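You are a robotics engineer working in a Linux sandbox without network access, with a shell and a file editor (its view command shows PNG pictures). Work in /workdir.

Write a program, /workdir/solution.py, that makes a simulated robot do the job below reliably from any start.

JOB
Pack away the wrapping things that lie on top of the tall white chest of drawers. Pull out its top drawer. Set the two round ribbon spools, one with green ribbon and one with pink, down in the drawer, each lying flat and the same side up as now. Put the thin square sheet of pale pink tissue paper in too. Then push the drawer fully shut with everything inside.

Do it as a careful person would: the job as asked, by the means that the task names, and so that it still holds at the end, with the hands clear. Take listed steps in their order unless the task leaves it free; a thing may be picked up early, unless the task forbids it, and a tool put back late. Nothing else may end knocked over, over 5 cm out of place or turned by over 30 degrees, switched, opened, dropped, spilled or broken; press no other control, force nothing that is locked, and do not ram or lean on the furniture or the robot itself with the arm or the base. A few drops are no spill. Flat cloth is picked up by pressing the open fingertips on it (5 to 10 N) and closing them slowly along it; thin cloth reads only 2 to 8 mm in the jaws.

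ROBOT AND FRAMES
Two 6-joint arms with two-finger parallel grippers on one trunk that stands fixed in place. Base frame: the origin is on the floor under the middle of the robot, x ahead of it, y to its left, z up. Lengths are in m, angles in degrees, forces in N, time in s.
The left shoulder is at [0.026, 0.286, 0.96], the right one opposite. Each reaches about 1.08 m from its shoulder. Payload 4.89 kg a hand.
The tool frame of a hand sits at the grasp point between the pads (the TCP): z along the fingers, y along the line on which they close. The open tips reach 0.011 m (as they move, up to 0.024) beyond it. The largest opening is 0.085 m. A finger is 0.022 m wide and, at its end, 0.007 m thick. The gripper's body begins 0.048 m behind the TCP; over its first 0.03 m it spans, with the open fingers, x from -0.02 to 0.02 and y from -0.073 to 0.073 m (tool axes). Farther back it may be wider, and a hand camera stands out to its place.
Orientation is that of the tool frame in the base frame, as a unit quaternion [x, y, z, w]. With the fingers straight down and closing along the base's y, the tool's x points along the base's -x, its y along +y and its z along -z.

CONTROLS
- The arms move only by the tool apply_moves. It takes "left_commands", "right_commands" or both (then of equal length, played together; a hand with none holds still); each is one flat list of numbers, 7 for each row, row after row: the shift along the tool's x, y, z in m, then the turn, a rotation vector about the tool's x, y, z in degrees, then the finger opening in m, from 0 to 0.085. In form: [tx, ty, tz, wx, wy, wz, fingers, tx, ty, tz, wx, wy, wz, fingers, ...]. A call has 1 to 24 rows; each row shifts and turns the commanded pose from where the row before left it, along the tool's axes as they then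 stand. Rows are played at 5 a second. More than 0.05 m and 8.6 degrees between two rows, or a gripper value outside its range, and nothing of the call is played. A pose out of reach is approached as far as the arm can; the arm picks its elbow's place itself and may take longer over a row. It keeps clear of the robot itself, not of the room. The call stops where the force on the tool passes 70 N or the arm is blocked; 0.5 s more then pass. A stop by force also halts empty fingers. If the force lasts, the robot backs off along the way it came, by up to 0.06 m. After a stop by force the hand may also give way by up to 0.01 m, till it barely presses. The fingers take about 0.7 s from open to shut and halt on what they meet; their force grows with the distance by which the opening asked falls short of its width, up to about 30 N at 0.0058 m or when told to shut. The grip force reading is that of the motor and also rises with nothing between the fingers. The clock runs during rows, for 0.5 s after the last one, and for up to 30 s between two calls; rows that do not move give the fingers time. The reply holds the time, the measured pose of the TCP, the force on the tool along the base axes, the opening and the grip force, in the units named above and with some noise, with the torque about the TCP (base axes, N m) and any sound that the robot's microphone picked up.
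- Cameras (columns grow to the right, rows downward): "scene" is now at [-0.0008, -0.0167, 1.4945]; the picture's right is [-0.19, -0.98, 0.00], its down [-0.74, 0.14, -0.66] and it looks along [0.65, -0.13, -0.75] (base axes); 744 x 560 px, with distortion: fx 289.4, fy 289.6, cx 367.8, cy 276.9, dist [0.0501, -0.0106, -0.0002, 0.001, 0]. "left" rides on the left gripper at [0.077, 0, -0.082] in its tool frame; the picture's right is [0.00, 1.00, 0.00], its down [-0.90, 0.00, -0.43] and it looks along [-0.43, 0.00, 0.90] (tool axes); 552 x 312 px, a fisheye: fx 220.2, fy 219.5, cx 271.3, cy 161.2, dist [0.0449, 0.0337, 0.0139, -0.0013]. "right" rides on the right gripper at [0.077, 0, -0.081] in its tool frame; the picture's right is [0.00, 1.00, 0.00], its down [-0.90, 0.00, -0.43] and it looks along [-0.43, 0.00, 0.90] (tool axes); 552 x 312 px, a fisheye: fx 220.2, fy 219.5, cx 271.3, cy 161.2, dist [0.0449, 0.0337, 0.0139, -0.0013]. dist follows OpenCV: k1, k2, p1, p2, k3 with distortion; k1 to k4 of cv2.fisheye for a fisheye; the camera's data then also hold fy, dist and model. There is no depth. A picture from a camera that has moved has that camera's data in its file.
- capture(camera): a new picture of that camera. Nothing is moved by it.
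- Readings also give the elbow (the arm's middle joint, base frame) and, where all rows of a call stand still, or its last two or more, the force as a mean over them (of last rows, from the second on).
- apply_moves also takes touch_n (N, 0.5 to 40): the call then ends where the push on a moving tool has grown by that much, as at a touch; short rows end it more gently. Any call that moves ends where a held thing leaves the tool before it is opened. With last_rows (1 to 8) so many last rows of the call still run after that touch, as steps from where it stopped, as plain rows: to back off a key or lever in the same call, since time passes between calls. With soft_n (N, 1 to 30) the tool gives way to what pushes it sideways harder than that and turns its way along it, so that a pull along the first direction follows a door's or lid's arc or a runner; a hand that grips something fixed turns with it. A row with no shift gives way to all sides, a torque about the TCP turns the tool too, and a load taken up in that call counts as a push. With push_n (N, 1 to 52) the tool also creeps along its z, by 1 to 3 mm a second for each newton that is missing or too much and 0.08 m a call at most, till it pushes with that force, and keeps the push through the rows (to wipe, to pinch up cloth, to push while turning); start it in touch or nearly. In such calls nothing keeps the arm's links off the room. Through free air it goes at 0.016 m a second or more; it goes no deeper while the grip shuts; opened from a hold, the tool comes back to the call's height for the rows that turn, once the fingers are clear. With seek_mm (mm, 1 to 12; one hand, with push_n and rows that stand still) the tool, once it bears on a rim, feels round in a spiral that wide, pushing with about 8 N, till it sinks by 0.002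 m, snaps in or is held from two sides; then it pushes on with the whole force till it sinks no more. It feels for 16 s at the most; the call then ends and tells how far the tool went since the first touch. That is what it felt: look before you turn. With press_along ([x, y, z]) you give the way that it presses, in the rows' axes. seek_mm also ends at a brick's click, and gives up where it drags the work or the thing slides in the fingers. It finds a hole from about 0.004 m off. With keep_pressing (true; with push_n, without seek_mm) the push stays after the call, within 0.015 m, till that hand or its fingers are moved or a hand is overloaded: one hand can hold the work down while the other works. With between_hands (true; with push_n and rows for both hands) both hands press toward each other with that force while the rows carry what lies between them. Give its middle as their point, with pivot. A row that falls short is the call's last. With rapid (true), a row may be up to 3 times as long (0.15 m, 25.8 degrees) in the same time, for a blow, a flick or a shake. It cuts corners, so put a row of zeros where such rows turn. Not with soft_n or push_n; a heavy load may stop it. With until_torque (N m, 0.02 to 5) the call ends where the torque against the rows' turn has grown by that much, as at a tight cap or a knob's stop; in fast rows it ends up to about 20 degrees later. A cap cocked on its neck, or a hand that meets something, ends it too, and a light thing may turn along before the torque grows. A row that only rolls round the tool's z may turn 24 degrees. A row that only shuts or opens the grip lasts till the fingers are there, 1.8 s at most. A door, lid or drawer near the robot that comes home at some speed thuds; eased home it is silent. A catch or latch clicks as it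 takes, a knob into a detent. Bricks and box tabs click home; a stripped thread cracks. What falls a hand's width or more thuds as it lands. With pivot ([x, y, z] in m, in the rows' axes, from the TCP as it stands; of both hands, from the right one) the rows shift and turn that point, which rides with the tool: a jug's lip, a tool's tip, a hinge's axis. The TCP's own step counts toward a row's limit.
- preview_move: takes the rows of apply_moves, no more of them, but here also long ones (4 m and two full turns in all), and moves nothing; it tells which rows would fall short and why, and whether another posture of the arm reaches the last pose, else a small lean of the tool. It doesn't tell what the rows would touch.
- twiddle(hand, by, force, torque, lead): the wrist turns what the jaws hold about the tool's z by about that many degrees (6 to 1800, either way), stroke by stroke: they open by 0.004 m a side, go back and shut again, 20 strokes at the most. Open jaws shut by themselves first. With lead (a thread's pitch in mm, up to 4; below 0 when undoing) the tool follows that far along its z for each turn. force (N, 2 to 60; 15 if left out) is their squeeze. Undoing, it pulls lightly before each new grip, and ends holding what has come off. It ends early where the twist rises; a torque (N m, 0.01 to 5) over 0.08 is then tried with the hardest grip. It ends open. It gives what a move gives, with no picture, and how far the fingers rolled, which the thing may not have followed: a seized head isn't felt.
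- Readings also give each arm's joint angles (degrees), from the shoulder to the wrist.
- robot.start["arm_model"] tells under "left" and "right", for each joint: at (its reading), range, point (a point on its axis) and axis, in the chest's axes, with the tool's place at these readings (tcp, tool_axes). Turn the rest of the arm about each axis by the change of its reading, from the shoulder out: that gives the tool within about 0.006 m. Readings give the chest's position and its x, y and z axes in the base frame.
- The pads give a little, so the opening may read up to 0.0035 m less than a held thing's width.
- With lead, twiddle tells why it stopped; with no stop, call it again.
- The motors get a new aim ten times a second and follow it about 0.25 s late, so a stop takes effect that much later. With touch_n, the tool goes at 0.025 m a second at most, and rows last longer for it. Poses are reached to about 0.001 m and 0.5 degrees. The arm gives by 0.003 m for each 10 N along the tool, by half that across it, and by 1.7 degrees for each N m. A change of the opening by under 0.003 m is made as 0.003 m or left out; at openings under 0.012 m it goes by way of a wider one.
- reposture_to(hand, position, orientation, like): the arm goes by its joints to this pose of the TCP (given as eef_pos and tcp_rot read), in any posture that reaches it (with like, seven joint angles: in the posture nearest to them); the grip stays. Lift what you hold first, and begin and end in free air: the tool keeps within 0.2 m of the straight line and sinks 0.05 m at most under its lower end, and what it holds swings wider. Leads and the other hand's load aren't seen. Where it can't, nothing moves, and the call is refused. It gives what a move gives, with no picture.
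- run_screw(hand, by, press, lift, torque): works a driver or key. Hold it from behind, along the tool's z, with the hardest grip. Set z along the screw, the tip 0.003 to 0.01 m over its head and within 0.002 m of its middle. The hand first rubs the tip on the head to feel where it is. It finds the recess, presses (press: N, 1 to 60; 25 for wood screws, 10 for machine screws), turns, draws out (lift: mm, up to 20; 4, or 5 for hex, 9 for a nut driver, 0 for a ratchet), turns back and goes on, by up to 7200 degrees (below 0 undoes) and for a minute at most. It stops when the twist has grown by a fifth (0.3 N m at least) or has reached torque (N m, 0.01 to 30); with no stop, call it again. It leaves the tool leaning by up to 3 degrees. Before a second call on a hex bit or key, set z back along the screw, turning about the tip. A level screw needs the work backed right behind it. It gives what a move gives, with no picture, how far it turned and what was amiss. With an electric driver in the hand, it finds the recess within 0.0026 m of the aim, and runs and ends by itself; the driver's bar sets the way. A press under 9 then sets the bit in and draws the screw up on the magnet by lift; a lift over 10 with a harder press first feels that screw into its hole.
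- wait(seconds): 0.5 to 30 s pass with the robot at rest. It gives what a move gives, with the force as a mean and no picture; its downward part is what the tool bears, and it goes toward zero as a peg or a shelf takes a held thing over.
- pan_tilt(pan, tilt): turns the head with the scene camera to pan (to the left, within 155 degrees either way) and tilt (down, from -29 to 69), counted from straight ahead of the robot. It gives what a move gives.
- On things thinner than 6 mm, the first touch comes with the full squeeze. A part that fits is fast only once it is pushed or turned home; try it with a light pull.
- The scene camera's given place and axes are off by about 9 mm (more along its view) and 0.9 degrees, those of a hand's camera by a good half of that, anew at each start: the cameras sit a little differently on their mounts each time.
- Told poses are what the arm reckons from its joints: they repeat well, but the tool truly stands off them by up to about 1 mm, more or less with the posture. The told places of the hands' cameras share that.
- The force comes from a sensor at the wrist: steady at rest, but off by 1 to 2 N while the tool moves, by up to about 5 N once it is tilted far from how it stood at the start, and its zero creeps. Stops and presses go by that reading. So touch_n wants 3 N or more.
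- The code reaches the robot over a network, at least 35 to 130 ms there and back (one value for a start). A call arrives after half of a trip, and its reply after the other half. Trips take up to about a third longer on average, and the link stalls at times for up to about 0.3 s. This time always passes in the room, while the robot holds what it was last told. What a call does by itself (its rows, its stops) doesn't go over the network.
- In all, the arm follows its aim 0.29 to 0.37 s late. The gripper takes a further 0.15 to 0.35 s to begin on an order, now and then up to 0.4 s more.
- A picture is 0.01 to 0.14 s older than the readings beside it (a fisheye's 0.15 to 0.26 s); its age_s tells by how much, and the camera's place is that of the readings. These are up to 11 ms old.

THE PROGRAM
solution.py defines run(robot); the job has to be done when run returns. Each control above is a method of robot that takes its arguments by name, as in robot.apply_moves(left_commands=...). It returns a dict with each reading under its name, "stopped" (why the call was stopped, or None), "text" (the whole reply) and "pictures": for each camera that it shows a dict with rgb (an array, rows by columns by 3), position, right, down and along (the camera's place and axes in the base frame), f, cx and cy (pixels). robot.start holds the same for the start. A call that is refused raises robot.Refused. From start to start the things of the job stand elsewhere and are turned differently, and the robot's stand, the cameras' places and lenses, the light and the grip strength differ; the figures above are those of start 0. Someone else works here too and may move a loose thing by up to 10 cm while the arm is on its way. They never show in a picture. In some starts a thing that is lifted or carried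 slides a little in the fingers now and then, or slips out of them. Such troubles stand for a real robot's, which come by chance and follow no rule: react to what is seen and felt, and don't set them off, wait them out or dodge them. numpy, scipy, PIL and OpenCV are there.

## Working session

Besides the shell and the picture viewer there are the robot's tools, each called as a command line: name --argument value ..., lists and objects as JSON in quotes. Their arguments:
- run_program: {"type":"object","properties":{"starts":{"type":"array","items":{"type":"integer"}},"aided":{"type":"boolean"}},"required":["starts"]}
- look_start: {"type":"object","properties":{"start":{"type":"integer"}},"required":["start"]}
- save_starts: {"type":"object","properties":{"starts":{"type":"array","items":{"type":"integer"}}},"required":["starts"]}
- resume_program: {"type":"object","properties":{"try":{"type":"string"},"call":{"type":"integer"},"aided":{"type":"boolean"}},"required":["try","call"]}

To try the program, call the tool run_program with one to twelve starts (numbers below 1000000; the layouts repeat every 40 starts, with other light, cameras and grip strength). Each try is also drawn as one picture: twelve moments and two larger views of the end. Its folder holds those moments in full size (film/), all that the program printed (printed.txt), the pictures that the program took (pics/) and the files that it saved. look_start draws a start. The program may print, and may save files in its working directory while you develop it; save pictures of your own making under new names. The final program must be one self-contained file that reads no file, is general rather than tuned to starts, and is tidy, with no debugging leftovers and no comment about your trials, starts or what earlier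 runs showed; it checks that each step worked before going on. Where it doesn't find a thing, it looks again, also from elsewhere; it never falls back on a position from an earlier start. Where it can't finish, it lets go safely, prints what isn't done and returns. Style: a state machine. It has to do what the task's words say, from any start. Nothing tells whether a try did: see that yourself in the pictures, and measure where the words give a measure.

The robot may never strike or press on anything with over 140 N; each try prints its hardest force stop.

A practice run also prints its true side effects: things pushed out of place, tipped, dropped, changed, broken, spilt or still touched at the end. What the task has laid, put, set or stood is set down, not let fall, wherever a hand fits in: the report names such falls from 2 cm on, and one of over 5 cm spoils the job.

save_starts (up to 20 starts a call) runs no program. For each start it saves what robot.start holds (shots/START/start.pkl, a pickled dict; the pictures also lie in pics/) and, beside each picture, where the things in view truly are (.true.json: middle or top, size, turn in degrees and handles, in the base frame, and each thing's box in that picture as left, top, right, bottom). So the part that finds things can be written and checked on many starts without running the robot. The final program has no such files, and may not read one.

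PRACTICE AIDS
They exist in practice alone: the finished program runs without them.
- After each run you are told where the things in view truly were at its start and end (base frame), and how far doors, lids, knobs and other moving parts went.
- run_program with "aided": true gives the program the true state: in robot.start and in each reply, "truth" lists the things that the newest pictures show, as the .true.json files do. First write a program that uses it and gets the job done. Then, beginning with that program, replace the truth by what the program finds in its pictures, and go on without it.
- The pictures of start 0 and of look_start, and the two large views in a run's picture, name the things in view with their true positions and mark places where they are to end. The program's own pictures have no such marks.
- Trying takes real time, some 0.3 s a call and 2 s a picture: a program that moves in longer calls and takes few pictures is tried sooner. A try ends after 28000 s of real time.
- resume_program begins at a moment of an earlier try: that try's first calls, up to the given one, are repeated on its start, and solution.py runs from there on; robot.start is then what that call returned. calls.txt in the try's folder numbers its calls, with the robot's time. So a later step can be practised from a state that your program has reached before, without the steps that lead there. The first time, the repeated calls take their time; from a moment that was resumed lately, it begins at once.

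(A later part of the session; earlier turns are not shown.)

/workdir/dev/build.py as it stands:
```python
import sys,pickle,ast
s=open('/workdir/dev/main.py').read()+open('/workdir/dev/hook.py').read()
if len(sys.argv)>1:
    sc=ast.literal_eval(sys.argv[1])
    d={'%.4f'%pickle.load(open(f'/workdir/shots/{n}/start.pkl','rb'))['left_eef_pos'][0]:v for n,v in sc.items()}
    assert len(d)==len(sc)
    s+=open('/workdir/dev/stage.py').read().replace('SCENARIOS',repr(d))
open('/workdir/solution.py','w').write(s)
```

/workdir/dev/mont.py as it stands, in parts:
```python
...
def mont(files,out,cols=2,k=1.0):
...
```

```bash
cd /workdir; sed -n 330,872p dev/main.py
```

```text
    out = near_rim(view, foot, np.linspace(-72, 72, 25))
    rim, along, up = SPOOL_RADIUS * out, np.cross(Z, out), np.tile(Z, (len(out), 1))
    edges = Edges(np.r_[rim, rim + (SPOOL_HEIGHT - FLANGE) * Z], np.r_[along, along], np.r_[up, -up])
    near = np.arange(-0.012, 0.0121, 0.001)
    feet = foot + grid(near, near, [0]).reshape(-1, 1, 3)
    bright, dark = (view.light_at(feet + edges.points + s * 0.003 * edges.darker) for s in (-1, 1))
    start = feet[np.clip(np.nan_to_num(bright - dark), -0.5, 0.5).mean(1).argmax(), 0]
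    fitted, share = fit_edges(view, edges, lambda p, points: view.pixels(points + p), start, start,
                              np.array([0.03, 0.03, 0.001]), (5, 3, 2), 0.08)
    return [np.r_[fitted[:2], foot[2]]] if share > least_share and apart(fitted, foot) < 0.02 else []


def pinkness(view, places):
    """How much pinker than the white ground the points of this level grid are, shade allowed for."""
    colour = cv2.GaussianBlur(view.colour_at(places), (0, 0), 1.8)
    red, light, blue = np.moveaxis(colour, -1, 0)
    tones = np.stack([red - light, blue - light, light], -1)
    if not np.isnan(tones).all():
        tones -= np.nanmedian(tones, (0, 1))
    redder, bluer, lighter = np.moveaxis(np.nan_to_num(tones), -1, 0)
    return redder + np.minimum(bluer, 3 * redder) + 0.08 * np.clip(lighter, -0.6, 0)


def largest_patch(mask):
    """The largest broad, connected part of a mask on a level grid; None if all are small."""
    broad = cv2.morphologyEx(np.pad(mask, 1).astype(np.uint8), cv2.MORPH_OPEN, np.ones((7, 7), np.uint8))
    _, labels, stats, _ = cv2.connectedComponentsWithStats(broad[1:-1, 1:-1])
    areas = stats[1:, cv2.CC_STAT_AREA] * GRID_STEP ** 2
    return labels == 1 + areas.argmax() if areas.max(initial=0) > 0.003 else None


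def find_tissue(view, places):
    """A point well within the tissue paper, near its middle; None if it isn't at these places."""
    patch = largest_patch(pinkness(view, places) > PINK)
    if patch is None:
        return None
    depth = cv2.distanceTransform(np.pad(patch, 1).astype(np.uint8), cv2.DIST_L2, 3)[1:-1, 1:-1]
    core = places[depth > 0.6 * depth.max()]
    return core[np.linalg.norm(core - places[patch].mean(0), axis=-1).argmin()]


def tissue_moved(before, after, places):
    """Whether the pink patch has changed where the hand neither hides nor shades it."""
    in_sight = after.light_at(places) > before.light_at(places) - 0.3
    changed = (pinkness(before, places) > PINK) != (pinkness(after, places) > PINK)
    return largest_patch(changed & in_sight) is not None


# Motion

class Setback(Exception):
    """A step did not work."""


def check(condition, complaint):
    if not condition:
        raise Setback(complaint)


class Rig:
    """The robot, its latest readings and where the chest stands."""

    def __init__(self, robot):
        self.robot = robot
        self.readings = robot.start
        self.chest = Frame()

    def capture(self, camera):
        return View(self.robot.capture(camera=camera)["pictures"][camera])


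class Arm:
    """One arm with its gripper and camera, moved and read in the chest's frame."""

    def __init__(self, rig, side):
        self.rig, self.side = rig, side
        self.opening = OPEN
        self.mount = None

    @property
    def pose(self):
        position, quaternion = (self.rig.readings[f"{self.side}_{key}"] for key in ("eef_pos", "tcp_rot"))
        return self.rig.chest.inverse() * Frame(position, Rotation.from_quat(quaternion))

    @property
    def width(self):
        return self.rig.readings[f"{self.side}_grip_width"]

    @property
    def park(self):
        return self.rig.chest.inverse() * Frame(PARK[self.side], pointing())

    @property
    def base(self):
        return self.rig.chest.inverse()(ARM_BASE[self.side])

    def bearing(self, point):
        x, y, _ = point - self.base
        return np.degrees(np.arctan2(y, x))

    def rows(self, way, step, degrees):
        rows, pose = [], self.pose
        for goal in way:
            shift = goal.origin - pose.origin
            twist = (pose.rotation.inv() * goal.rotation).as_rotvec(degrees=True)
            count = 1 + int(max(np.linalg.norm(shift) / step, np.linalg.norm(twist) / degrees))
            for i in range(count):
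                axes = pose.rotation * Rotation.from_rotvec(twist * i / count, degrees=True)
                rows.append([*axes.inv().apply(shift / count), *twist / count, self.opening])
            pose = goal
        return rows

    def commands(self, rows):
        return {f"{self.side}_commands": np.ravel(rows).tolist()}

    def play(self, rows, **options):
        """Plays the rows; returns why they were stopped, or None."""
        for first in range(0, len(rows), MAX_ROWS):
            part = self.commands(rows[first:first + MAX_ROWS])
            self.rig.readings = self.rig.robot.apply_moves(**part, **options)
            if self.rig.readings["stopped"]:
                break
        return self.rig.readings["stopped"]

    def reaches(self, *way):
        preview = self.rig.robot.preview_move(**self.commands(self.rows(way, 0.2, 30)))
        return "every row is in reach" in preview["text"]

    def move(self, *way, step=0.04, **options):
        """Moves through these poses and insists on arriving."""
        stopped = self.play(self.rows(way, step, 7), **options)
        check(not stopped, f"the {self.side} arm was stopped: {stopped}")
        check(np.linalg.norm(self.pose.origin - way[-1].origin) < 0.015, f"the {self.side} arm fell short")

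    def feel(self, goal, force, step=0.003):
        """Moves gently toward the goal; tells whether a touch ended the move."""
        return bool(self.play(self.rows([goal], step, 7), touch_n=force))

    def grip(self, opening):
        self.opening = opening
        self.play([[0] * 6 + [opening]] * 3)

    def pinch(self):
        """Presses the open fingertips down and closes them slowly."""
        self.opening = 0.0
        openings = np.r_[OPEN, OPEN, np.linspace(0.08, 0, 17), 0, 0]
        self.play([[0] * 6 + [opening] for opening in openings], push_n=7)

    def withdraw(self):
        """Backs away along the fingers, rises clear of the furniture and parks."""
        if self.pose.origin[2] < CLEAR_Z:
            back = self.pose.backed(0.05)
            self.move(back, back.at_height(max(back.origin[2], CLEAR_Z)))
        if apart(self.pose.origin, self.park.origin) > 0.01:
            self.opening = OPEN
            self.move(self.park)

    def look(self):
        view = self.rig.capture(self.side)
        camera = self.rig.chest.inverse() * view.camera
        if self.mount is None and self.opening == OPEN:
            self.mount = find_mount(view.placed(self.pose.inverse() * camera))
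        return view.placed(camera * (self.mount or Frame()))


# The job

class State(Enum):
    FIND_CHEST = auto()
    FEEL_DRAWER = auto()
    OPEN_DRAWER = auto()
    SEEK_SPOOLS = auto()
    REACH_SPOOL = auto()
    DRAW_SPOOL_NEAR = auto()
    GRIP_SPOOL = auto()
    CARRY_SPOOL = auto()
    SET_SPOOL_DOWN = auto()
    SEEK_TISSUE = auto()
    REACH_TISSUE = auto()
    PINCH_TISSUE = auto()
    CARRY_TISSUE = auto()
    LAY_TISSUE = auto()
    SHUT_DRAWER = auto()
    RECOVER = auto()
    END = auto()


# After a setback, the last of these is taken up again with empty, parked hands.
STAGES = {State.FIND_CHEST, State.OPEN_DRAWER, State.SEEK_SPOOLS, State.SEEK_TISSUE, State.SHUT_DRAWER}


class Job:
    """The state machine: each state is the method of its name, which returns the next state."""

    def __init__(self, robot):
        self.rig = Rig(robot)
        self.left, self.right = Arm(self.rig, "left"), Arm(self.rig, "right")
        self.stage = State.FIND_CHEST
        self.scene_camera = None
        self.knob_rotation = None
        self.drawn, self.drawn_is_sure = 0.0, True
        self.target, self.neighbours = None, []
        self.approaches, self.spool_tilt = 0, None
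        self.carrier = None
        self.spools_inside, self.tissue_inside, self.shut = [], False, False

    def run(self):
        state, visits = self.stage, Counter()
        while state is not State.END:
            visits[state] += 1
            if visits[state] > MAX_VISITS:
                self.step(State.RECOVER)
                break
            state = self.step(state)
        self.report()

    def step(self, state):
        if state in STAGES:
            self.stage = state
        try:
            return getattr(self, state.name.lower())()
        except (Setback, self.rig.robot.Refused) as trouble:
            print(f"{state.name}: {trouble}")
            return State.RECOVER

    def recover(self):
        """Sets down what is still held, opens the hands and parks them."""
        carrier, self.carrier = self.carrier, None
        if carrier and (self.holds_spool() if carrier is self.right else self.holds_tissue()):
            carrier.feel(carrier.pose.at_height(FLOOR_Z + 0.01), 3.5, step=0.005)
        for arm in (self.right, self.left):
            if arm.opening < OPEN:
                arm.grip(OPEN)
            arm.withdraw()
        return self.stage

    def report(self):
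        missing = 2 - len(self.spools_inside)
        undone = [what for what, done in (
            (f"{missing} of the spools not seen flat and face up in the drawer", missing <= 0),
            ("the tissue paper not seen in the drawer", self.tissue_inside),
            ("the drawer not pushed shut", self.shut)) if not done]
        print("Not done: " + "; ".join(undone) if undone else "Done.")

    # Looking

    def scene(self):
        return self.rig.capture("scene").placed(self.scene_camera)

    @staticmethod
    def top():
        return level(TOP_FRONT + 0.006, TOP_BACK - 0.006, TOP_HALF - 0.006, TOP_Z)

    def floor(self):
        return level(PANEL - self.drawn, 0.04, FLOOR_HALF - 0.015, FLOOR_Z)

    def views(self):
        """The head's view first; then, for as long as more are asked for, those of the hands."""
        yield self.scene()
        for arm, position, rotation in (
                (self.right, (-0.17, -0.02, CLEAR_Z), pointing(15, -85)),
                (self.left, (-0.17, 0.02, CLEAR_Z), pointing(15, 85)),
                (self.right, (-0.02, -0.18, 1.14), pointing(25, 0)),
                (self.left, (-0.02, 0.18, 1.14), pointing(25, 0))):
            lookout = Frame(position, rotation)
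            if arm.reaches(lookout):
                arm.move(lookout)
                view = arm.look()
                arm.withdraw()
                yield view

    def find_chest(self):
        self.left.withdraw()
        self.right.withdraw()
        for pan, tilt in HEAD_POSES:
            self.rig.readings = self.rig.robot.pan_tilt(pan=pan, tilt=tilt)
            found = find_chest(self.rig.capture("scene"))
            if found:
                self.rig.chest, self.scene_camera = found
                return State.FEEL_DRAWER
        print("The chest of drawers was not found.")
        return State.END

    # The drawer

    def feel_drawer(self):
        """Sets the chest's place right: across by the knob as seen, in depth by touching the drawer."""
        arm = self.right
        self.choose_knob_rotation()
        self.rig.chest = self.rig.chest * Frame(self.sight_knob() - KNOB)
        arm.move(self.knob_pose(0.015))
        touched = arm.feel(self.knob_pose(-0.03), 5)
        error = arm.pose.origin[0] - FACE_TOUCH_X
        check(touched and abs(error) < 0.02, "the drawer's face was not felt where it was seen")
        self.rig.chest = self.rig.chest * Frame(error * X)
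        self.grip_knob()
        return State.OPEN_DRAWER

    def open_drawer(self):
        self.take_knob()
        self.slide_drawer(PULL)
        self.right.grip(OPEN)
        self.right.withdraw()
        return State.SEEK_SPOOLS

    def shut_drawer(self):
        arm = self.right
        self.take_knob()
        self.slide_drawer(min(self.drawn, 0.015))
        arm.feel(arm.pose.shifted(0.025 * X), 10, step=0.002)
        arm.grip(OPEN)
        touched = arm.feel(arm.pose.shifted(0.02 * X), 5)
        self.drawn = FACE_TOUCH_X - arm.pose.origin[0]
        self.shut = touched and self.drawn < 0.003
        arm.move(arm.pose.shifted(-0.03 * X))
        check(self.shut, "the drawer is not fully shut")
        arm.withdraw()
        return State.END

    def knob_pose(self, drawn):
        return Frame(KNOB + (0.008 - drawn) * X, self.knob_rotation).backed(0.008)

    def take_knob(self):
        if self.holds_knob():
            return
        if self.drawn_is_sure:
            over = self.knob_pose(self.drawn).backed(0.05)
            self.right.move(over.at_height(CLEAR_Z), over)
        else:
            self.drawn = KNOB[0] - self.sight_knob()[0]
        self.grip_knob()

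    def grip_knob(self):
        self.drawn_is_sure = False
        self.right.move(self.knob_pose(self.drawn))
        self.right.grip(0.0)
        check(self.holds_knob(), "the knob is not in the fingers")

    def choose_knob_rotation(self):
        for roll in (-25, -15, -35, -5, -45):
            self.knob_rotation = turn(X, roll) * pointing(35)
            shut, out = self.knob_pose(0), self.knob_pose(PULL + 0.01)
            if self.right.reaches(shut.backed(0.1), shut, out, out.backed(0.05).at_height(CLEAR_Z)):
                return
        raise Setback("the drawer's travel is out of reach")

    def sight_knob(self):
        arm = self.right
        arm.move(self.knob_pose(self.drawn + 0.03).backed(0.07).at_height(CLEAR_Z))
        for back, out in ((0.07, 0.03), (0.10, 0.04), (0.08, 0.06)):
            arm.move(self.knob_pose(self.drawn + out).backed(back))
            knob = find_knob(arm.look(), KNOB - self.drawn * X)
            if knob is not None:
                return knob
        raise Setback("the knob is not in sight")

    def holds_knob(self):
        return abs(self.right.width - 2 * KNOB_RADIUS) < 0.005

    def slide_drawer(self, drawn):
        try:
            self.right.move(self.right.pose.shifted((self.drawn - drawn) * X), step=0.02, soft_n=8)
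        finally:
            self.drawn = self.knob_pose(0).origin[0] - self.right.pose.origin[0]
        check(self.holds_knob(), "the knob slipped from the fingers")
        self.drawn_is_sure = True

    # The spools

    def seek_spools(self):
        waiting, self.spools_inside = [], []
        for view in self.views():
            waiting = merged(waiting, find_spools(view, self.top()))
            self.spools_inside = merged(self.spools_inside, find_spools(view, self.floor()))
            if len(waiting) + len(self.spools_inside) >= 2:
                break
        return self.aim_at_nearest(waiting) if waiting else State.SEEK_TISSUE

    def aim_at_nearest(self, feet):
        self.target, *self.neighbours = sorted(feet, key=lambda foot: apart(foot, self.right.base))
        return State.REACH_SPOOL

    def plan_grasp(self):
        """A grasp in reach that keeps clear of the other spool, or None; repeated approaches vary the side."""
        arm = self.right
        first = (0, 0, -20, 20)[self.approaches % 4]
        for swing in sorted((0, -20, 20, -40, 40, -60), key=lambda swing: abs(swing - first)):
            for tilt in (30, 35, 40):
                grasp = Frame(self.target + SPOOL_GRASP_HEIGHT * Z,
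                              pointing(tilt, arm.bearing(self.target) - 5 + swing))
                crowded = any(apart(finger, other) < SPOOL_RADIUS + 0.016
                              for finger in grasp([0.048 * Y, -0.048 * Y]) for other in self.neighbours)
                if not crowded and arm.reaches(grasp.backed(0.12), grasp.shifted(0.006 * X + 0.03 * Z)):
                    self.spool_tilt = tilt
                    return grasp
        return None

    def sight_spool(self):
        """Finds the target with the hand's camera; tells how far it lies from where it was last seen."""
        view = self.right.look()
        seen = merged(fit_spool(view, self.target), find_spools(view, self.top()))
        seen.sort(key=lambda foot: apart(foot, self.target))
        check(seen, "the spool is not in sight of the hand")
        shift = apart(seen[0], self.target)
        self.target, *self.neighbours = merged(seen, self.neighbours)[:2]
        return shift

    def reach_spool(self):
        """Closes in on the spool look by look, and begins anew where it has been moved."""
        arm = self.right
        grasp = self.plan_grasp()
        if grasp is None:
            return State.DRAW_SPOOL_NEAR
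        self.approaches += 1
        for back, leeway in ((0.12, 0.02), (0.05, 0.005)):
            arm.move(grasp.backed(back))
            if self.sight_spool() > leeway:
                return self.aim_anew(grasp)
            grasp = Frame(self.target + SPOOL_GRASP_HEIGHT * Z, grasp.rotation)
        arm.feel(grasp, 5, step=0.01)
        arrived = arm.pose.origin[2] < grasp.origin[2] + 0.004
        centred = any(apart(foot, self.target) < 0.006 for foot in fit_spool(arm.look(), self.target, 0.55))
        return State.GRIP_SPOOL if arrived and centred else self.aim_anew(grasp)

    def aim_anew(self, grasp):
        self.right.move(grasp.backed(0.12))
        self.sight_spool()
        return self.aim_at_nearest([self.target, *self.neighbours])

    def draw_spool_near(self):
        """Drags a spool that is too far off for a grasp nearer, with the shut fingertips on its top."""
        arm = self.right
        bearing = arm.bearing(self.target)
        nearer = turn(Z, bearing).apply(-X)
        contact = self.target + SPOOL_HEIGHT * Z + 0.018 * nearer
        press = Frame(contact, pointing(50, bearing - 5)) * Frame(-SHUT_TIP)
        way = press.backed(0.12), press.shifted(0.012 * Z)
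        check(arm.reaches(*way), "the spool is out of reach")
        arm.grip(0.0)
        arm.move(*way)
        check(arm.feel(press.shifted(-0.008 * Z), 3.5), "the spool was not felt")
        down = press.rotation.inv().apply(-Z).tolist()
        arm.move(arm.pose.shifted(0.07 * nearer), step=0.006, push_n=4, press_along=down)
        arm.withdraw()
        return State.SEEK_SPOOLS

    def holds_spool(self):
        return abs(self.right.width - 2 * SPOOL_RADIUS) < 0.004

    def grip_spool(self):
        self.right.grip(SPOOL_SQUEEZE)
        check(self.holds_spool(), "the spool is not in the fingers")
        self.carrier, self.approaches = self.right, 0
        return State.CARRY_SPOOL

    def carry_spool(self):
        """Turns the hand low over the top, then crosses its edge squarely and goes down in the drawer."""
        arm = self.right
        free = [place for place in SPOOL_PLACES if all(apart(place, foot) > 0.08 for foot in self.spools_inside)]
        check(free, "there is no free place in the drawer")
        lifted = arm.pose.shifted(0.032 * Z)
        over = Frame(free[0], pointing(self.spool_tilt, -85)).at_height(lifted.origin[2])
        arm.move(lifted, over.at_depth(0.06), step=0.03)
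        check(self.holds_spool(), "the spool slipped out over the top")
        arm.move(over, over.at_height(FLOOR_Z + SPOOL_GRASP_HEIGHT + 0.025), step=0.045)
        check(self.holds_spool(), "the spool slipped out over the drawer")
        return State.SET_SPOOL_DOWN

    def set_spool_down(self):
        arm = self.right
        check(arm.feel(arm.pose.at_height(FLOOR_Z + 0.01), 3.5), "the drawer's floor was not felt")
        arm.grip(OPEN)
        self.carrier = None
        arm.withdraw()
        return State.SEEK_SPOOLS

    # The tissue paper

    def seek_tissue(self):
        for view in self.views():
            self.target = find_tissue(view, self.top())
            if self.target is not None:
                return State.REACH_TISSUE
            self.tissue_inside = find_tissue(view, self.floor()) is not None
            if self.tissue_inside:
                break
        return State.SHUT_DRAWER

    def plan_pinch(self, point):
        """The least tilted pinch in reach that keeps the wrist clear of the wall cabinet."""
        for nearer in (0.01, 0.04):
            for tilt in (0, 10, 20, 30):
                pinch = Frame(point, pointing(tilt, self.left.bearing(point) + 8))
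                pinch = pinch.at_depth(max(point[0] - nearer, TOP_FRONT + 0.025))
                wrist = pinch.backed(WRIST_LENGTH).origin
                if (wrist[0] + WRIST_RADIUS < CABINET_FRONT - 0.01
                        and self.left.reaches(pinch.backed(0.14), pinch.shifted(0.01 * X + 0.05 * Z))):
                    return pinch
        raise Setback("the tissue paper is out of reach")

    def touch_tissue(self, pinch):
        self.left.move(pinch.backed(0.14), pinch.backed(0.035))
        check(self.left.feel(pinch, 4), "the top was not felt under the tissue paper")

    def reach_tissue(self):
        pinch = self.plan_pinch(self.target)
        before = self.scene()
        self.touch_tissue(pinch)
        if tissue_moved(before, self.scene(), self.top()):
            self.left.withdraw()
            check(not tissue_moved(before, self.scene(), self.top()), "the tissue paper has been moved")
            self.touch_tissue(pinch)
        return State.PINCH_TISSUE

    def holds_tissue(self):
        return self.left.width > 0.0007

    def pinch_tissue(self):
        self.left.pinch()
        self.carrier = self.left
        self.left.move(self.left.pose.backed(0.05), step=0.02)
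        check(self.holds_tissue(), "the tissue paper is not in the fingers")
        return State.CARRY_TISSUE

    def carry_tissue(self):
        arm = self.left
        over = Frame(TISSUE_PLACE, pointing(0, 90)).at_height(1.12)
        edge = arm.pose.at_depth(0.014).at_height(1.12)
        arm.move(edge, over, over.at_height(FLOOR_Z + 0.055), step=0.025)
        check(self.holds_tissue(), "the tissue paper slipped out on the way")
        return State.LAY_TISSUE

    def lay_tissue(self):
        arm = self.left
        arm.feel(arm.pose.at_height(FLOOR_Z + 0.01), 4, step=0.004)
        arm.grip(0.05)
        self.carrier = None
        arm.withdraw()
        return State.SEEK_TISSUE


def run(robot):
    Job(robot).run()
```

```bash
cd /workdir/dev; python3 build.py; cat hook.py; diff <(head -872 ../solution.py) main.py && echo same; ls ../runs
```

```text
import json as _json
_LOG = []
_step, _cap, _play = Job.step, Rig.capture, Arm.play
_NOW = {}
def _say(*a):
    open('say.txt', 'a').write(' '.join(map(str, a)) + '\n')
def _r(v): return None if v is None else np.round(v, 4).tolist()
def _step2(self, state):
    _NOW['state'] = state.name; _NOW['job'] = self
    _say('== %.1f' % self.rig.readings['time_s'], state.name, 'target', _r(self.target), 'drawn %.4f' % self.drawn, 'inside', _r(self.spools_inside))
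    return _step(self, state)
def _cap2(self, camera):
    c = self.robot.capture(camera=camera); j = _NOW['job']
    _LOG.append(dict(label=_NOW['state'], cam=camera, truth=c.get('truth'), drawn=j.drawn, target=_r(j.target),
        chest=[self.chest.origin.tolist(), self.chest.rotation.as_quat().tolist()],
        scene=None if j.scene_camera is None else [j.scene_camera.origin.tolist(), j.scene_camera.rotation.as_quat().tolist()],
        last={k: v for k, v in self.readings.items() if k not in ('pictures', 'truth', 'text', 'arm_model')}))
    _say('   picture', len(_LOG), camera)
    return View(c['pictures'][camera])
def _play2(self, rows, **o):
    s = _play(self, rows, **o); l = self.rig.readings
    h = [x for x in l['text'].split('\n') if 'heard' in x]
    _say('   %.1f' % l['time_s'], self.side, len(rows), o or '', _r(self.pose.origin), 'w', self.width, 'F', l[self.side + '_force'], (s or '')[:150], h or '')
    if h and _NOW['state'] not in ('SHUT_DRAWER', 'OPEN_DRAWER'): print(_NOW['state'], h)
    return s
Job.step, Rig.capture, Arm.play = _step2, _cap2, _play2
def run(robot):
    try: Job(robot).run()
    finally: _json.dump(_LOG, open('log.json', 'w'), default=lambda x: np.asarray(x).tolist())
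same
002_start3
003_start3
004_start3
005_start3
006_start0
006_start1
006_start2
006_start5
007_start10
007_start11
007_start12
007_start4
007_start6
007_start7
007_start8
007_start9
009_start49
009_start53
009_start54
009_start55
009_start56
009_start57
010_start40
010_start41
010_start42
010_start43
010_start44
010_start45
010_start46
010_start47
010_start48
010_start54
010_start58
010_start59
011_start40
011_start42
011_start43
011_start44
011_start47
011_start49
011_start55
011_start56
012_start80
012_start81
012_start82
012_start83
012_start84
012_start85
012_start86
012_start87
012_start88
012_start89
012_start90
012_start91
```

run_program --starts '[92,93,94,95,96,97,98,99,120,121,122,123]'

```text
start 92: the program ran to its end; ended at 138 s after 72 calls; force stops 0; side effects: none; picture: runs/013_start92/film.png
truly, at the start (base frame, m): top craft chest drawer middle [0.853, 0.03, 0.81], slid to 0.0 (shut 0.0, open 0.343); spool of green ribbon middle [0.759, -0.179, 0.96], turned 59.0 degrees; spool of pink ribbon middle [0.896, -0.129, 0.96], turned 77.0 degrees; pink tissue paper middle [0.85, 0.17, 0.95], its own corners [[0.715, 0.283, 0.95], [0.736, 0.034, 0.95], [0.985, 0.056, 0.95], [0.964, 0.305, 0.95]], 100% lying open
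truly, at the end (base frame, m): top craft chest drawer middle [0.853, 0.03, 0.81], slid to -0.0 (shut 0.0, open 0.343); spool of green ribbon middle [0.912, -0.24, 0.779], turned -41.0 degrees; spool of pink ribbon middle [0.914, -0.146, 0.779], turned -23.0 degrees; pink tissue paper middle [0.901, 0.155, 0.782], its own corners [[0.815, 0.121, 0.781], [0.954, 0.119, 0.77], [1.005, 0.163, 0.77], [0.83, 0.24, 0.79]], 39% lying open
truly, parts that move: top craft chest drawer slides from 0 (shut) to 343 (open) mm: 0 at the start, 0 to 316.2 on the way, -0 at the end; second craft chest drawer slides from 0 (shut) to 343 (open) mm: 0 at the start, 0 to 0 on the way, 0 at the end
Done.

start 93: the program ran to its end; ended at 145 s after 72 calls; force stops 0; side effects: none; picture: runs/013_start93/film.png
truly, at the start (base frame, m): top craft chest drawer middle [0.853, -0.02, 0.81], slid to 0.0 (shut 0.0, open 0.343); spool of green ribbon middle [0.866, -0.318, 0.96], turned -166.0 degrees; spool of pink ribbon middle [0.75, -0.109, 0.96], turned 39.0 degrees; pink tissue paper middle [0.85, 0.12, 0.95], its own corners [[0.715, 0.233, 0.95], [0.736, -0.016, 0.95], [0.985, 0.006, 0.95], [0.964, 0.255, 0.95]], 100% lying open
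truly, at the end (base frame, m): top craft chest drawer middle [0.853, -0.02, 0.81], slid to -0.0 (shut 0.0, open 0.343); spool of green ribbon middle [0.914, -0.199, 0.779], turned 107.0 degrees; spool of pink ribbon middle [0.916, -0.293, 0.779], turned -65.0 degrees; pink tissue paper middle [0.891, 0.114, 0.78], its own corners [[0.859, -0.038, 0.773], [0.918, 0.084, 0.77], [0.988, 0.199, 0.77], [0.838, 0.155, 0.77]], 50% lying open
truly, parts that move: top craft chest drawer slides from 0 (shut) to 343 (open) mm: 0 at the start, 0 to 317.4 on the way, -0 at the end; second craft chest drawer slides from 0 (shut) to 343 (open) mm: 0 at the start, 0 to 0 on the way, 0 at the end
Done.

start 94: the program ran to its end; ended at 145 s after 72 calls; force stops 0; side effects: none; picture: runs/013_start94/film.png
truly, at the start (base frame, m): top craft chest drawer middle [0.803, 0.03, 0.81], slid to 0.0 (shut 0.0, open 0.343); spool of green ribbon middle [0.904, -0.173, 0.96], turned -16.0 degrees; spool of pink ribbon middle [0.813, -0.275, 0.96], turned 158.0 degrees; pink tissue paper middle [0.8, 0.17, 0.95], its own corners [[0.665, 0.284, 0.95], [0.686, 0.035, 0.95], [0.935, 0.056, 0.95], [0.914, 0.305, 0.95]], 100% lying open
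truly, at the end (base frame, m): top craft chest drawer middle [0.803, 0.03, 0.81], slid to -0.0 (shut 0.0, open 0.343); spool of green ribbon middle [0.866, -0.146, 0.779], turned -112.0 degrees; spool of pink ribbon middle [0.866, -0.241, 0.779], turned 67.0 degrees; pink tissue paper middle [0.851, 0.174, 0.781], its own corners [[0.863, 0.073, 0.77], [0.909, 0.137, 0.777], [0.906, 0.301, 0.77], [0.799, 0.227, 0.772]], 44% lying open
truly, parts that move: top craft chest drawer slides from 0 (shut) to 343 (open) mm: 0 at the start, 0 to 317.8 on the way, -0 at the end; second craft chest drawer slides from 0 (shut) to 343 (open) mm: 0 at the start, 0 to 0 on the way, 0 at the end
Done.

start 95: the program ran to its end; ended at 144 s after 72 calls; force stops 0; side effects: none; picture: runs/013_start95/film.png
truly, at the start (base frame, m): top craft chest drawer middle [0.853, 0.03, 0.81], slid to 0.0 (shut 0.0, open 0.343); spool of green ribbon middle [0.862, -0.199, 0.96], turned 71.0 degrees; spool of pink ribbon middle [0.897, -0.333, 0.96], turned -40.0 degrees; pink tissue paper middle [0.85, 0.17, 0.95], its own corners [[0.715, 0.283, 0.95], [0.736, 0.034, 0.95], [0.985, 0.056, 0.95], [0.964, 0.305, 0.95]], 100% lying open
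truly, at the end (base frame, m): top craft chest drawer middle [0.853, 0.03, 0.81], slid to 0.0 (shut 0.0, open 0.343); spool of green ribbon middle [0.914, -0.24, 0.779], turned -25.0 degrees; spool of pink ribbon middle [0.915, -0.144, 0.779], turned -130.0 degrees; pink tissue paper middle [0.907, 0.167, 0.781], its own corners [[0.941, 0.088, 0.779], [0.941, 0.112, 0.77], [0.952, 0.257, 0.77], [0.856, 0.211, 0.77]], 44% lying open
truly, parts that move: top craft chest drawer slides from 0 (shut) to 343 (open) mm: 0 at the start, 0 to 316.5 on the way, 0 at the end; second craft chest drawer slides from 0 (shut) to 343 (open) mm: 0 at the start, 0 to 0 on the way, 0 at the end
Done.

start 96: the program ran to its end; ended at 146 s after 73 calls; force stops 0; side effects: none; picture: runs/013_start96/film.png
truly, at the start (base frame, m): top craft chest drawer middle [0.903, -0.02, 0.81], slid to 0.0 (shut 0.0, open 0.343); spool of green ribbon middle [0.974, -0.176, 0.96], turned -170.0 degrees; spool of pink ribbon middle [0.848, -0.268, 0.96], turned -156.0 degrees; pink tissue paper middle [0.9, 0.12, 0.95], its own corners [[0.765, 0.233, 0.95], [0.786, -0.016, 0.95], [1.035, 0.006, 0.95], [1.014, 0.255, 0.95]], 100% lying open
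truly, at the end (base frame, m): top craft chest drawer middle [0.903, -0.02, 0.81], slid to 0.0 (shut 0.0, open 0.343); spool of green ribbon middle [0.963, -0.197, 0.779], turned 95.0 degrees; spool of pink ribbon middle [0.964, -0.291, 0.779], turned 112.0 degrees; pink tissue paper middle [0.936, 0.109, 0.779], its own corners [[0.94, -0.028, 0.77], [0.93, 0.049, 0.773], [1.003, 0.161, 0.776], [0.862, 0.162, 0.783]], 43% lying open
truly, parts that move: top craft chest drawer slides from 0 (shut) to 343 (open) mm: 0 at the start, 0 to 316.8 on the way, 0 at the end; second craft chest drawer slides from 0 (shut) to 343 (open) mm: 0 at the start, 0 to 0 on the way, 0 at the end
Done.

start 97: the program ran to its end; ended at 143 s after 72 calls; force stops 0; side effects: none; picture: runs/013_start97/film.png
truly, at the start (base frame, m): top craft chest drawer middle [0.803, 0.03, 0.81], slid to 0.0 (shut 0.0, open 0.343); spool of green ribbon middle [0.841, -0.13, 0.96], turned 26.0 degrees; pink tissue paper middle [0.8, 0.17, 0.95], its own corners [[0.665, 0.284, 0.95], [0.686, 0.035, 0.95], [0.935, 0.056, 0.95], [0.914, 0.305, 0.95]], 100% lying open
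truly, at the end (base frame, m): top craft chest drawer middle [0.803, 0.03, 0.81], slid to 0.0 (shut 0.0, open 0.343); spool of green ribbon middle [0.865, -0.24, 0.779], turned -75.0 degrees; pink tissue paper middle [0.85, 0.167, 0.779], its own corners [[0.853, 0.065, 0.773], [0.867, 0.115, 0.773], [0.91, 0.237, 0.773], [0.77, 0.234, 0.777]], 47% lying open
truly, parts that move: top craft chest drawer slides from 0 (shut) to 343 (open) mm: 0 at the start, 0 to 318.4 on the way, 0 at the end; second craft chest drawer slides from 0 (shut) to 343 (open) mm: 0 at the start, 0 to 0 on the way, 0 at the end
Done.

start 98: the program ran to its end; ended at 163 s after 85 calls; force stops 0; side effects: none; picture: runs/013_start98/film.png
truly, at the start (base frame, m): top craft chest drawer middle [0.853, -0.02, 0.81], slid to 0.0 (shut 0.0, open 0.343); spool of green ribbon middle [0.934, -0.129, 0.96], turned 66.0 degrees; spool of pink ribbon middle [0.728, -0.246, 0.96], turned -20.0 degrees; pink tissue paper middle [0.85, 0.12, 0.95], its own corners [[0.715, 0.233, 0.95], [0.736, -0.016, 0.95], [0.985, 0.006, 0.95], [0.964, 0.255, 0.95]], 100% lying open
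truly, at the end (base frame, m): top craft chest drawer middle [0.853, -0.02, 0.81], slid to 0.0 (shut 0.0, open 0.343); spool of green ribbon middle [0.913, -0.195, 0.779], turned -145.0 degrees; spool of pink ribbon middle [0.913, -0.29, 0.779], turned -114.0 degrees; pink tissue paper middle [0.891, 0.113, 0.781], its own corners [[0.809, 0.024, 0.803], [0.947, 0.065, 0.771], [0.952, 0.192, 0.77], [0.824, 0.152, 0.772]], 45% lying open
truly, parts that move: top craft chest drawer slides from 0 (shut) to 343 (open) mm: 0 at the start, 0 to 316.7 on the way, 0 at the end; second craft chest drawer slides from 0 (shut) to 343 (open) mm: 0 at the start, 0 to 0 on the way, 0 at the end
CARRY_SPOOL: the right arm was stopped: stopped in row 17 (right hand): the held thing left the tool; the commanded pose is now the measured one
Done.

start 99: the program ran to its end; ended at 151 s after 72 calls; force stops 0; side effects: none; picture: runs/013_start99/film.png
truly, at the start (base frame, m): top craft chest drawer middle [0.853, 0.08, 0.81], slid to 0.0 (shut 0.0, open 0.343); spool of green ribbon middle [0.963, -0.101, 0.96], turned -26.0 degrees; spool of pink ribbon middle [0.754, -0.068, 0.96], turned 89.0 degrees; pink tissue paper middle [0.85, 0.22, 0.95], its own corners [[0.715, 0.334, 0.95], [0.736, 0.085, 0.95], [0.985, 0.106, 0.95], [0.964, 0.355, 0.95]], 100% lying open
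truly, at the end (base frame, m): top craft chest drawer middle [0.853, 0.08, 0.81], slid to 0.0 (shut 0.0, open 0.343); spool of pink ribbon middle [0.915, -0.194, 0.779], turned -17.0 degrees; pink tissue paper middle [0.921, 0.21, 0.78], its own corners [[0.864, 0.109, 0.778], [0.973, 0.155, 0.776], [0.915, 0.269, 0.774], [0.887, 0.293, 0.779]], 32% lying open
truly, parts that move: top craft chest drawer slides from 0 (shut) to 343 (open) mm: 0 at the start, 0 to 317.6 on the way, 0 at the end; second craft chest drawer slides from 0 (shut) to 343 (open) mm: 0 at the start, 0 to 0 on the way, 0 at the end
Done.

start 120: the program ran to its end; ended at 146 s after 79 calls; force stops 0; side effects: none; picture: runs/013_start120/film.png
truly, at the start (base frame, m): top craft chest drawer middle [0.853, -0.02, 0.81], slid to 0.0 (shut 0.0, open 0.343); spool of green ribbon middle [0.872, -0.163, 0.96], turned 19.0 degrees; spool of pink ribbon middle [0.981, -0.291, 0.96], turned 140.0 degrees; pink tissue paper middle [0.85, 0.12, 0.95], its own corners [[0.715, 0.233, 0.95], [0.736, -0.016, 0.95], [0.985, 0.006, 0.95], [0.964, 0.255, 0.95]], 100% lying open
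truly, at the end (base frame, m): top craft chest drawer middle [0.853, -0.02, 0.81], slid to -0.0 (shut 0.0, open 0.343); spool of green ribbon middle [0.914, -0.29, 0.779], turned -79.0 degrees; spool of pink ribbon middle [0.915, -0.195, 0.779], turned 51.0 degrees; pink tissue paper middle [0.887, 0.103, 0.782], its own corners [[0.838, 0.046, 0.773], [0.936, 0.071, 0.772], [0.95, 0.126, 0.775], [0.839, 0.179, 0.772]], 31% lying open
truly, parts that move: top craft chest drawer slides from 0 (shut) to 343 (open) mm: 0 at the start, 0 to 317.3 on the way, -0 at the end; second craft chest drawer slides from 0 (shut) to 343 (open) mm: 0 at the start, 0 to 0 on the way, 0 at the end
Done.

start 121: the program ran to its end; ended at 148 s after 72 calls; force stops 0; side effects: none; picture: runs/013_start121/film.png
truly, at the start (base frame, m): top craft chest drawer middle [0.853, 0.08, 0.81], slid to 0.0 (shut 0.0, open 0.343); spool of green ribbon middle [0.867, -0.113, 0.96], turned -37.0 degrees; spool of pink ribbon middle [0.931, -0.237, 0.96], turned -172.0 degrees; pink tissue paper middle [0.85, 0.22, 0.95], its own corners [[0.715, 0.334, 0.95], [0.736, 0.085, 0.95], [0.985, 0.106, 0.95], [0.964, 0.355, 0.95]], 100% lying open
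truly, at the end (base frame, m): top craft chest drawer middle [0.853, 0.08, 0.81], slid to 0.0 (shut 0.0, open 0.343); pink tissue paper middle [0.889, 0.214, 0.782], its own corners [[0.835, 0.111, 0.77], [0.93, 0.139, 0.785], [0.921, 0.287, 0.777], [0.805, 0.277, 0.785]], 39% lying open
truly, parts that move: top craft chest drawer slides from 0 (shut) to 343 (open) mm: 0 at the start, 0 to 317.4 on the way, 0 at the end; second craft chest drawer slides from 0 (shut) to 343 (open) mm: 0 at the start, 0 to 0 on the way, 0 at the end
Done.

start 122: the program ran to its end; ended at 152 s after 72 calls; force stops 0; side effects: none; picture: runs/013_start122/film.png
truly, at the start (base frame, m): top craft chest drawer middle [0.903, 0.08, 0.81], slid to 0.0 (shut 0.0, open 0.343); spool of green ribbon middle [1.009, -0.151, 0.96], turned 120.0 degrees; spool of pink ribbon middle [0.888, 0.002, 0.96], turned 16.0 degrees; pink tissue paper middle [0.9, 0.22, 0.95], its own corners [[0.765, 0.333, 0.95], [0.786, 0.084, 0.95], [1.035, 0.106, 0.95], [1.014, 0.355, 0.95]], 100% lying open
truly, at the end (base frame, m): top craft chest drawer middle [0.903, 0.08, 0.81], slid to 0.0 (shut 0.0, open 0.343); pink tissue paper middle [0.941, 0.213, 0.78], its own corners [[0.886, 0.074, 0.77], [1.015, 0.151, 0.77], [0.979, 0.311, 0.77], [0.887, 0.282, 0.772]], 49% lying open
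truly, parts that move: top craft chest drawer slides from 0 (shut) to 343 (open) mm: 0 at the start, 0 to 318.4 on the way, 0 at the end; second craft chest drawer slides from 0 (shut) to 343 (open) mm: 0 at the start, 0 to 0 on the way, 0 at the end
CARRY_SPOOL: the right arm was stopped: stopped in row 9 (right hand): the held thing left the tool; the commanded pose is now the measured one
Done.

start 123: the program ran to its end; ended at 139 s after 72 calls; force stops 0; side effects: none; picture: runs/013_start123/film.png
truly, at the start (base frame, m): top craft chest drawer middle [0.803, 0.03, 0.81], slid to 0.0 (shut 0.0, open 0.343); spool of green ribbon middle [0.765, -0.281, 0.96], turned -90.0 degrees; spool of pink ribbon middle [0.88, -0.057, 0.96], turned 26.0 degrees; pink tissue paper middle [0.8, 0.17, 0.95], its own corners [[0.665, 0.284, 0.95], [0.686, 0.035, 0.95], [0.935, 0.056, 0.95], [0.914, 0.305, 0.95]], 100% lying open
truly, at the end (base frame, m): top craft chest drawer middle [0.803, 0.03, 0.81], slid to 0.0 (shut 0.0, open 0.343); spool of green ribbon middle [0.868, -0.245, 0.779], turned 180.0 degrees; spool of pink ribbon middle [0.867, -0.15, 0.779], turned -77.0 degrees; pink tissue paper middle [0.827, 0.169, 0.78], its own corners [[0.829, 0.065, 0.772], [0.859, 0.094, 0.774], [0.867, 0.255, 0.774], [0.733, 0.215, 0.779]], 52% lying open
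truly, parts that move: top craft chest drawer slides from 0 (shut) to 343 (open) mm: 0 at the start, 0 to 319.9 on the way, 0 at the end; second craft chest drawer slides from 0 (shut) to 343 (open) mm: 0 at the start, 0 to 0 on the way, 0 at the end
Done.
```

```bash
cd /workdir/runs; for s in 98 122; do echo "--- $s"; grep -n -A14 "CARRY_SPOOL" 013_start$s/say.txt | cut -c1-220 | head -50; done; ls 013_start122/pics | head -40; cat ../dev/mont.py
```

```text
--- 98
29:== 38.8 CARRY_SPOOL target [0.0195, -0.2266, 0.95] drawn 0.3184 inside []
30-   42.7 right 16  [0.0599, -0.2701, 1.0032] w 0.0636 F [0.5, 0.5, -0.4]  
31-   45.3 right 9  [-0.1102, -0.2701, 0.8168] w 0.0636 F [0.1, 0.1, -0.8]  
32-== 45.3 SET_SPOOL_DOWN target [0.0195, -0.2266, 0.95] drawn 0.3184 inside []
33-   48.1 right 13 {'touch_n': 3.5} [-0.11, -0.2696, 0.7911] w 0.0636 F [0.3, 0.1, 0.0] stopped in row 11 (right hand): the force on the tool changed by as much as was asked; the commanded pose now lies on the row's lin
34-   49.8 right 3  [-0.1101, -0.2696, 0.7911] w 0.0853 F [0.0, 0.1, -0.2]  
35-   52.2 right 8  [-0.1124, -0.244, 1.0494] w 0.0853 F [0.9, 0.6, -0.6]  
36-   55.5 right 13  [-0.3054, -0.3417, 1.221] w 0.0853 F [0.3, -0.2, 0.4]  
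37-== 55.5 SEEK_SPOOLS target [0.0195, -0.2266, 0.95] drawn 0.3184 inside []
38-   picture 7 scene
39-== 55.5 REACH_SPOOL target [0.2305, -0.1094, 0.95] drawn 0.3184 inside [[-0.1071, -0.2708, 0.769]]
40-   59.5 right 14  [0.1721, -0.1258, 1.073] w 0.0853 F [1.3, -0.9, 0.1]  
41-   picture 8 right
42-   60.8 right 2  [0.2007, -0.1139, 1.0158] w 0.0853 F [1.7, -0.1, 1.2]  
43-   picture 9 right
--
48:== 66.5 CARRY_SPOOL target [0.225, -0.1075, 0.95] drawn 0.3184 inside [[-0.1071, -0.2708, 0.769]]
49-   71.0 right 17  [0.0593, -0.1756, 1.0032] w 0.0555 F [0.5, 0.1, -0.4] stopped in row 17 (right hand): the held thing left the tool; the commanded pose is now the measured one 
50-== 71.0 RECOVER target [0.225, -0.1075, 0.95] drawn 0.3184 inside [[-0.1071, -0.2708, 0.769]]
51-   72.8 right 3  [0.0593, -0.1756, 1.0034] w 0.0853 F [0.3, -0.2, -0.7]  
52-   74.2 right 3  [0.0577, -0.1509, 1.05] w 0.0853 F [-0.2, 0.0, 0.1]  
53-   77.5 right 13  [-0.3061, -0.3424, 1.22] w 0.0853 F [0.6, -0.5, 0.1]  
54-== 77.5 SEEK_SPOOLS target [0.225, -0.1075, 0.95] drawn 0.3184 inside [[-0.1071, -0.2708, 0.769]]
55-   picture 11 scene
56-== 77.5 REACH_SPOOL target [0.0644, -0.176, 0.95] drawn 0.3184 inside [[-0.1071, -0.2708, 0.769]]
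57-   80.5 right 10  [0.0049, -0.1888, 1.0751] w 0.0853 F [1.5, -0.2, 0.1]  
58-   picture 12 right
59-   81.8 right 2  [0.0379, -0.1807, 1.0146] w 0.0853 F [1.6, -0.3, 0.1]  
60-   picture 13 right
61-   84.8 right 5 {'touch_n': 5} [0.0599, -0.1764, 0.9715] w 0.0853 F [1.7, 0.1, 0.3]  
62-   picture 14 right
--
65:== 87.5 CARRY_SPOOL target [0.0593, -0.1759, 0.95] drawn 0.3184 inside [[-0.1071, -0.2708, 0.769]]
66-   91.4 right 16  [0.06, -0.174, 1.0026] w 0.064 F [0.6, 0.2, -0.3]  
67-   94.0 right 9  [-0.1106, -0.1748, 0.8165] w 0.0636 F [-0.1, 0.8, -0.3]  
68-== 94.0 SET_SPOOL_DOWN target [0.0593, -0.1759, 0.95] drawn 0.3184 inside [[-0.1071, -0.2708, 0.769]]
69-   96.8 right 13 {'touch_n': 3.5} [-0.1106, -0.1748, 0.7908] w 0.0636 F [0.4, 0.9, 1.3] stopped in row 11 (right hand): the force on the tool changed by as much as was asked; the commanded pose now lies on the row's l
70-   98.6 right 3  [-0.1106, -0.1748, 0.7908] w 0.0853 F [0.3, 0.7, 0.2]  
71-   100.9 right 8  [-0.1128, -0.1497, 1.0501] w 0.0853 F [-0.2, 0.6, -0.4]  
72-   104.3 right 13  [-0.3057, -0.3412, 1.2211] w 0.0853 F [1.2, -0.5, 0.0]  
73-== 104.3 SEEK_SPOOLS target [0.0593, -0.1759, 0.95] drawn 0.3184 inside [[-0.1071, -0.2708, 0.769]]
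74-   picture 15 scene
75-== 104.3 SEEK_TISSUE target [0.0593, -0.1759, 0.95] drawn 0.3184 inside [[-0.1072, -0.2708, 0.769], [-0.1074, -0.1749, 0.769]]
76-   picture 16 scene
77-== 104.3 REACH_TISSUE target [0.146, 0.139, 0.95] drawn 0.3184 inside [[-0.1072, -0.2708, 0.769], [-0.1074, -0.1749, 0.769]]
78-   picture 17 scene
79-   109.0 left 17  [0.1358, 0.1387, 0.9842] w 0.0853 F [-0.3, 0.8, -0.6]  
--- 122
29:== 42.4 CARRY_SPOOL target [0.1311, -0.0768, 0.95] drawn 0.3203 inside []
30-   46.7 right 18  [0.0595, -0.2694, 1.0041] w 0.0637 F [0.1, -0.4, -0.9]  
31-   49.2 right 9  [-0.1095, -0.2704, 0.8146] w 0.0637 F [-0.3, -1.2, 0.2]  
32-== 49.2 SET_SPOOL_DOWN target [0.1311, -0.0768, 0.95] drawn 0.3203 inside []
33-   51.8 right 12 {'touch_n': 3.5} [-0.1096, -0.2705, 0.7911] w 0.0637 F [-1.1, -0.9, 0.6] stopped in row 10 (right hand): the force on the tool changed by as much as was asked; the commanded pose now lies on the row's
34-   53.7 right 3  [-0.1096, -0.2705, 0.7912] w 0.0853 F [-0.8, -1.1, -0.1]  
35-   56.0 right 8  [-0.1117, -0.2461, 1.0501] w 0.0853 F [0.3, -1.7, -0.9]  
36-   59.4 right 13  [-0.3573, -0.4359, 1.2209] w 0.0853 F [0.2, -0.1, -0.3]  
37-== 59.4 SEEK_SPOOLS target [0.1311, -0.0768, 0.95] drawn 0.3203 inside []
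38-   picture 7 scene
39-== 59.4 REACH_SPOOL target [0.256, -0.2312, 0.95] drawn 0.3203 inside [[-0.1054, -0.2751, 0.769]]
40-   64.5 right 16  [0.1961, -0.2438, 1.0719] w 0.0853 F [0.8, -0.1, 0.5]  
41-   picture 8 right
42-   66.7 right 2  [0.2273, -0.2335, 1.0139] w 0.0853 F [0.9, 0.0, 0.4]  
43-   picture 9 right
--
48:== 72.2 CARRY_SPOOL target [0.2508, -0.2302, 0.95] drawn 0.3203 inside [[-0.1054, -0.2751, 0.769]]
49-   76.3 right 16  [0.0599, -0.1741, 1.0022] w 0.064 F [0.3, -1.2, -0.2]  
50-   78.8 right 9  [-0.1091, -0.1757, 0.8161] w 0.0536 F [-0.7, -1.5, 0.3] stopped in row 9 (right hand): the held thing left the tool; the commanded pose is now the measured one 
51-== 78.8 RECOVER target [0.2508, -0.2302, 0.95] drawn 0.3203 inside [[-0.1054, -0.2751, 0.769]]
52-   80.5 right 3  [-0.109, -0.1759, 0.8162] w 0.0853 F [-0.6, -1.7, -0.1]  
53-   83.5 right 7  [-0.1108, -0.1504, 1.0489] w 0.0853 F [-0.1, -1.0, -0.7]  
54-   86.8 right 13  [-0.3576, -0.436, 1.2208] w 0.0853 F [-0.1, 0.4, -0.2]  
55-== 86.8 SEEK_SPOOLS target [0.2508, -0.2302, 0.95] drawn 0.3203 inside [[-0.1054, -0.2751, 0.769]]
56-   picture 11 scene
57-== 86.8 SEEK_TISSUE target [0.2508, -0.2302, 0.95] drawn 0.3203 inside [[-0.1055, -0.2751, 0.769], [-0.1051, -0.1786, 0.769]]
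58-   picture 12 scene
59-== 86.8 REACH_TISSUE target [0.146, 0.139, 0.95] drawn 0.3203 inside [[-0.1055, -0.2751, 0.769], [-0.1051, -0.1786, 0.769]]
60-   picture 13 scene
61-   91.3 left 16  [0.1295, 0.1394, 0.9851] w 0.0853 F [-0.7, 0.0, 0.6]  
62-   93.8 left 12 {'touch_n': 4} [0.1345, 0.1391, 0.9647] w 0.0853 F [-0.5, -0.2, 2.1] stopped in row 9 (left hand): the force on the tool changed by as much as was asked; the commanded pose now lies on the row's line, 
000_left.json
000_left.png
000_right.json
000_right.png
000_scene.json
000_scene.png
005_scene.json
005_scene.png
010_right.json
010_right.png
021_scene.json
021_scene.png
024_right.json
024_right.png
027_right.json
027_right.png
029_right.json
029_right.png
040_scene.json
040_scene.png
044_right.json
044_right.png
046_right.json
046_right.png
049_right.json
049_right.png
058_scene.json
058_scene.png
059_scene.json
059_scene.png
062_scene.json
062_scene.png
066_scene.json
066_scene.png
078_scene.json
078_scene.png
import sys,glob,numpy as np,cv2
from PIL import Image
def mont(files,out,cols=2,k=1.0):
    ims=[]
    for f in files:
        im=np.array(Image.open(f).convert('RGB')) if isinstance(f,str) else f
        if k!=1: im=cv2.resize(im,None,fx=k,fy=k,interpolation=cv2.INTER_CUBIC if k>1 else cv2.INTER_AREA)
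        im=im.copy()
        if isinstance(f,str): cv2.putText(im,'/'.join(f.split('/')[-3::2])[-34:],(4,14),0,.45,(0,255,0),1)
        ims.append(im)
    H=max(i.shape[0] for i in ims);W=max(i.shape[1] for i in ims)
    rows=-(-len(ims)//cols); M=np.zeros((rows*H,cols*W,3),np.uint8)
    for n,i in enumerate(ims): M[n//cols*H:n//cols*H+i.shape[0],n%cols*W:n%cols*W+i.shape[1]]=i
    Image.fromarray(M).save(out)
if __name__=='__main__':
    mont(sys.argv[3:],'/workdir/view/a.png',int(sys.argv[1]),float(sys.argv[2]))
```

```bash
cd /workdir/dev; F=""; for s in 92 93 94 95 96 97 98 99 120 121 122 123; do F="$F $(ls ../runs/013_start$s/pics/*_scene.png | tail -1)"; done; python3 - $F <<'E'
import sys,numpy as np
from PIL import Image
from mont import mont
import cv2
ims=[]
for f in sys.argv[1:]:
    im=np.array(Image.open(f).convert('RGB'))[130:400,190:560].copy()
    cv2.putText(im,f.split('/')[-3],(4,14),0,.45,(0,255,0),1)
    ims.append(im)
mont(ims,'/workdir/view/a.png',4,1.2)
E
```

```text
(no output)
```

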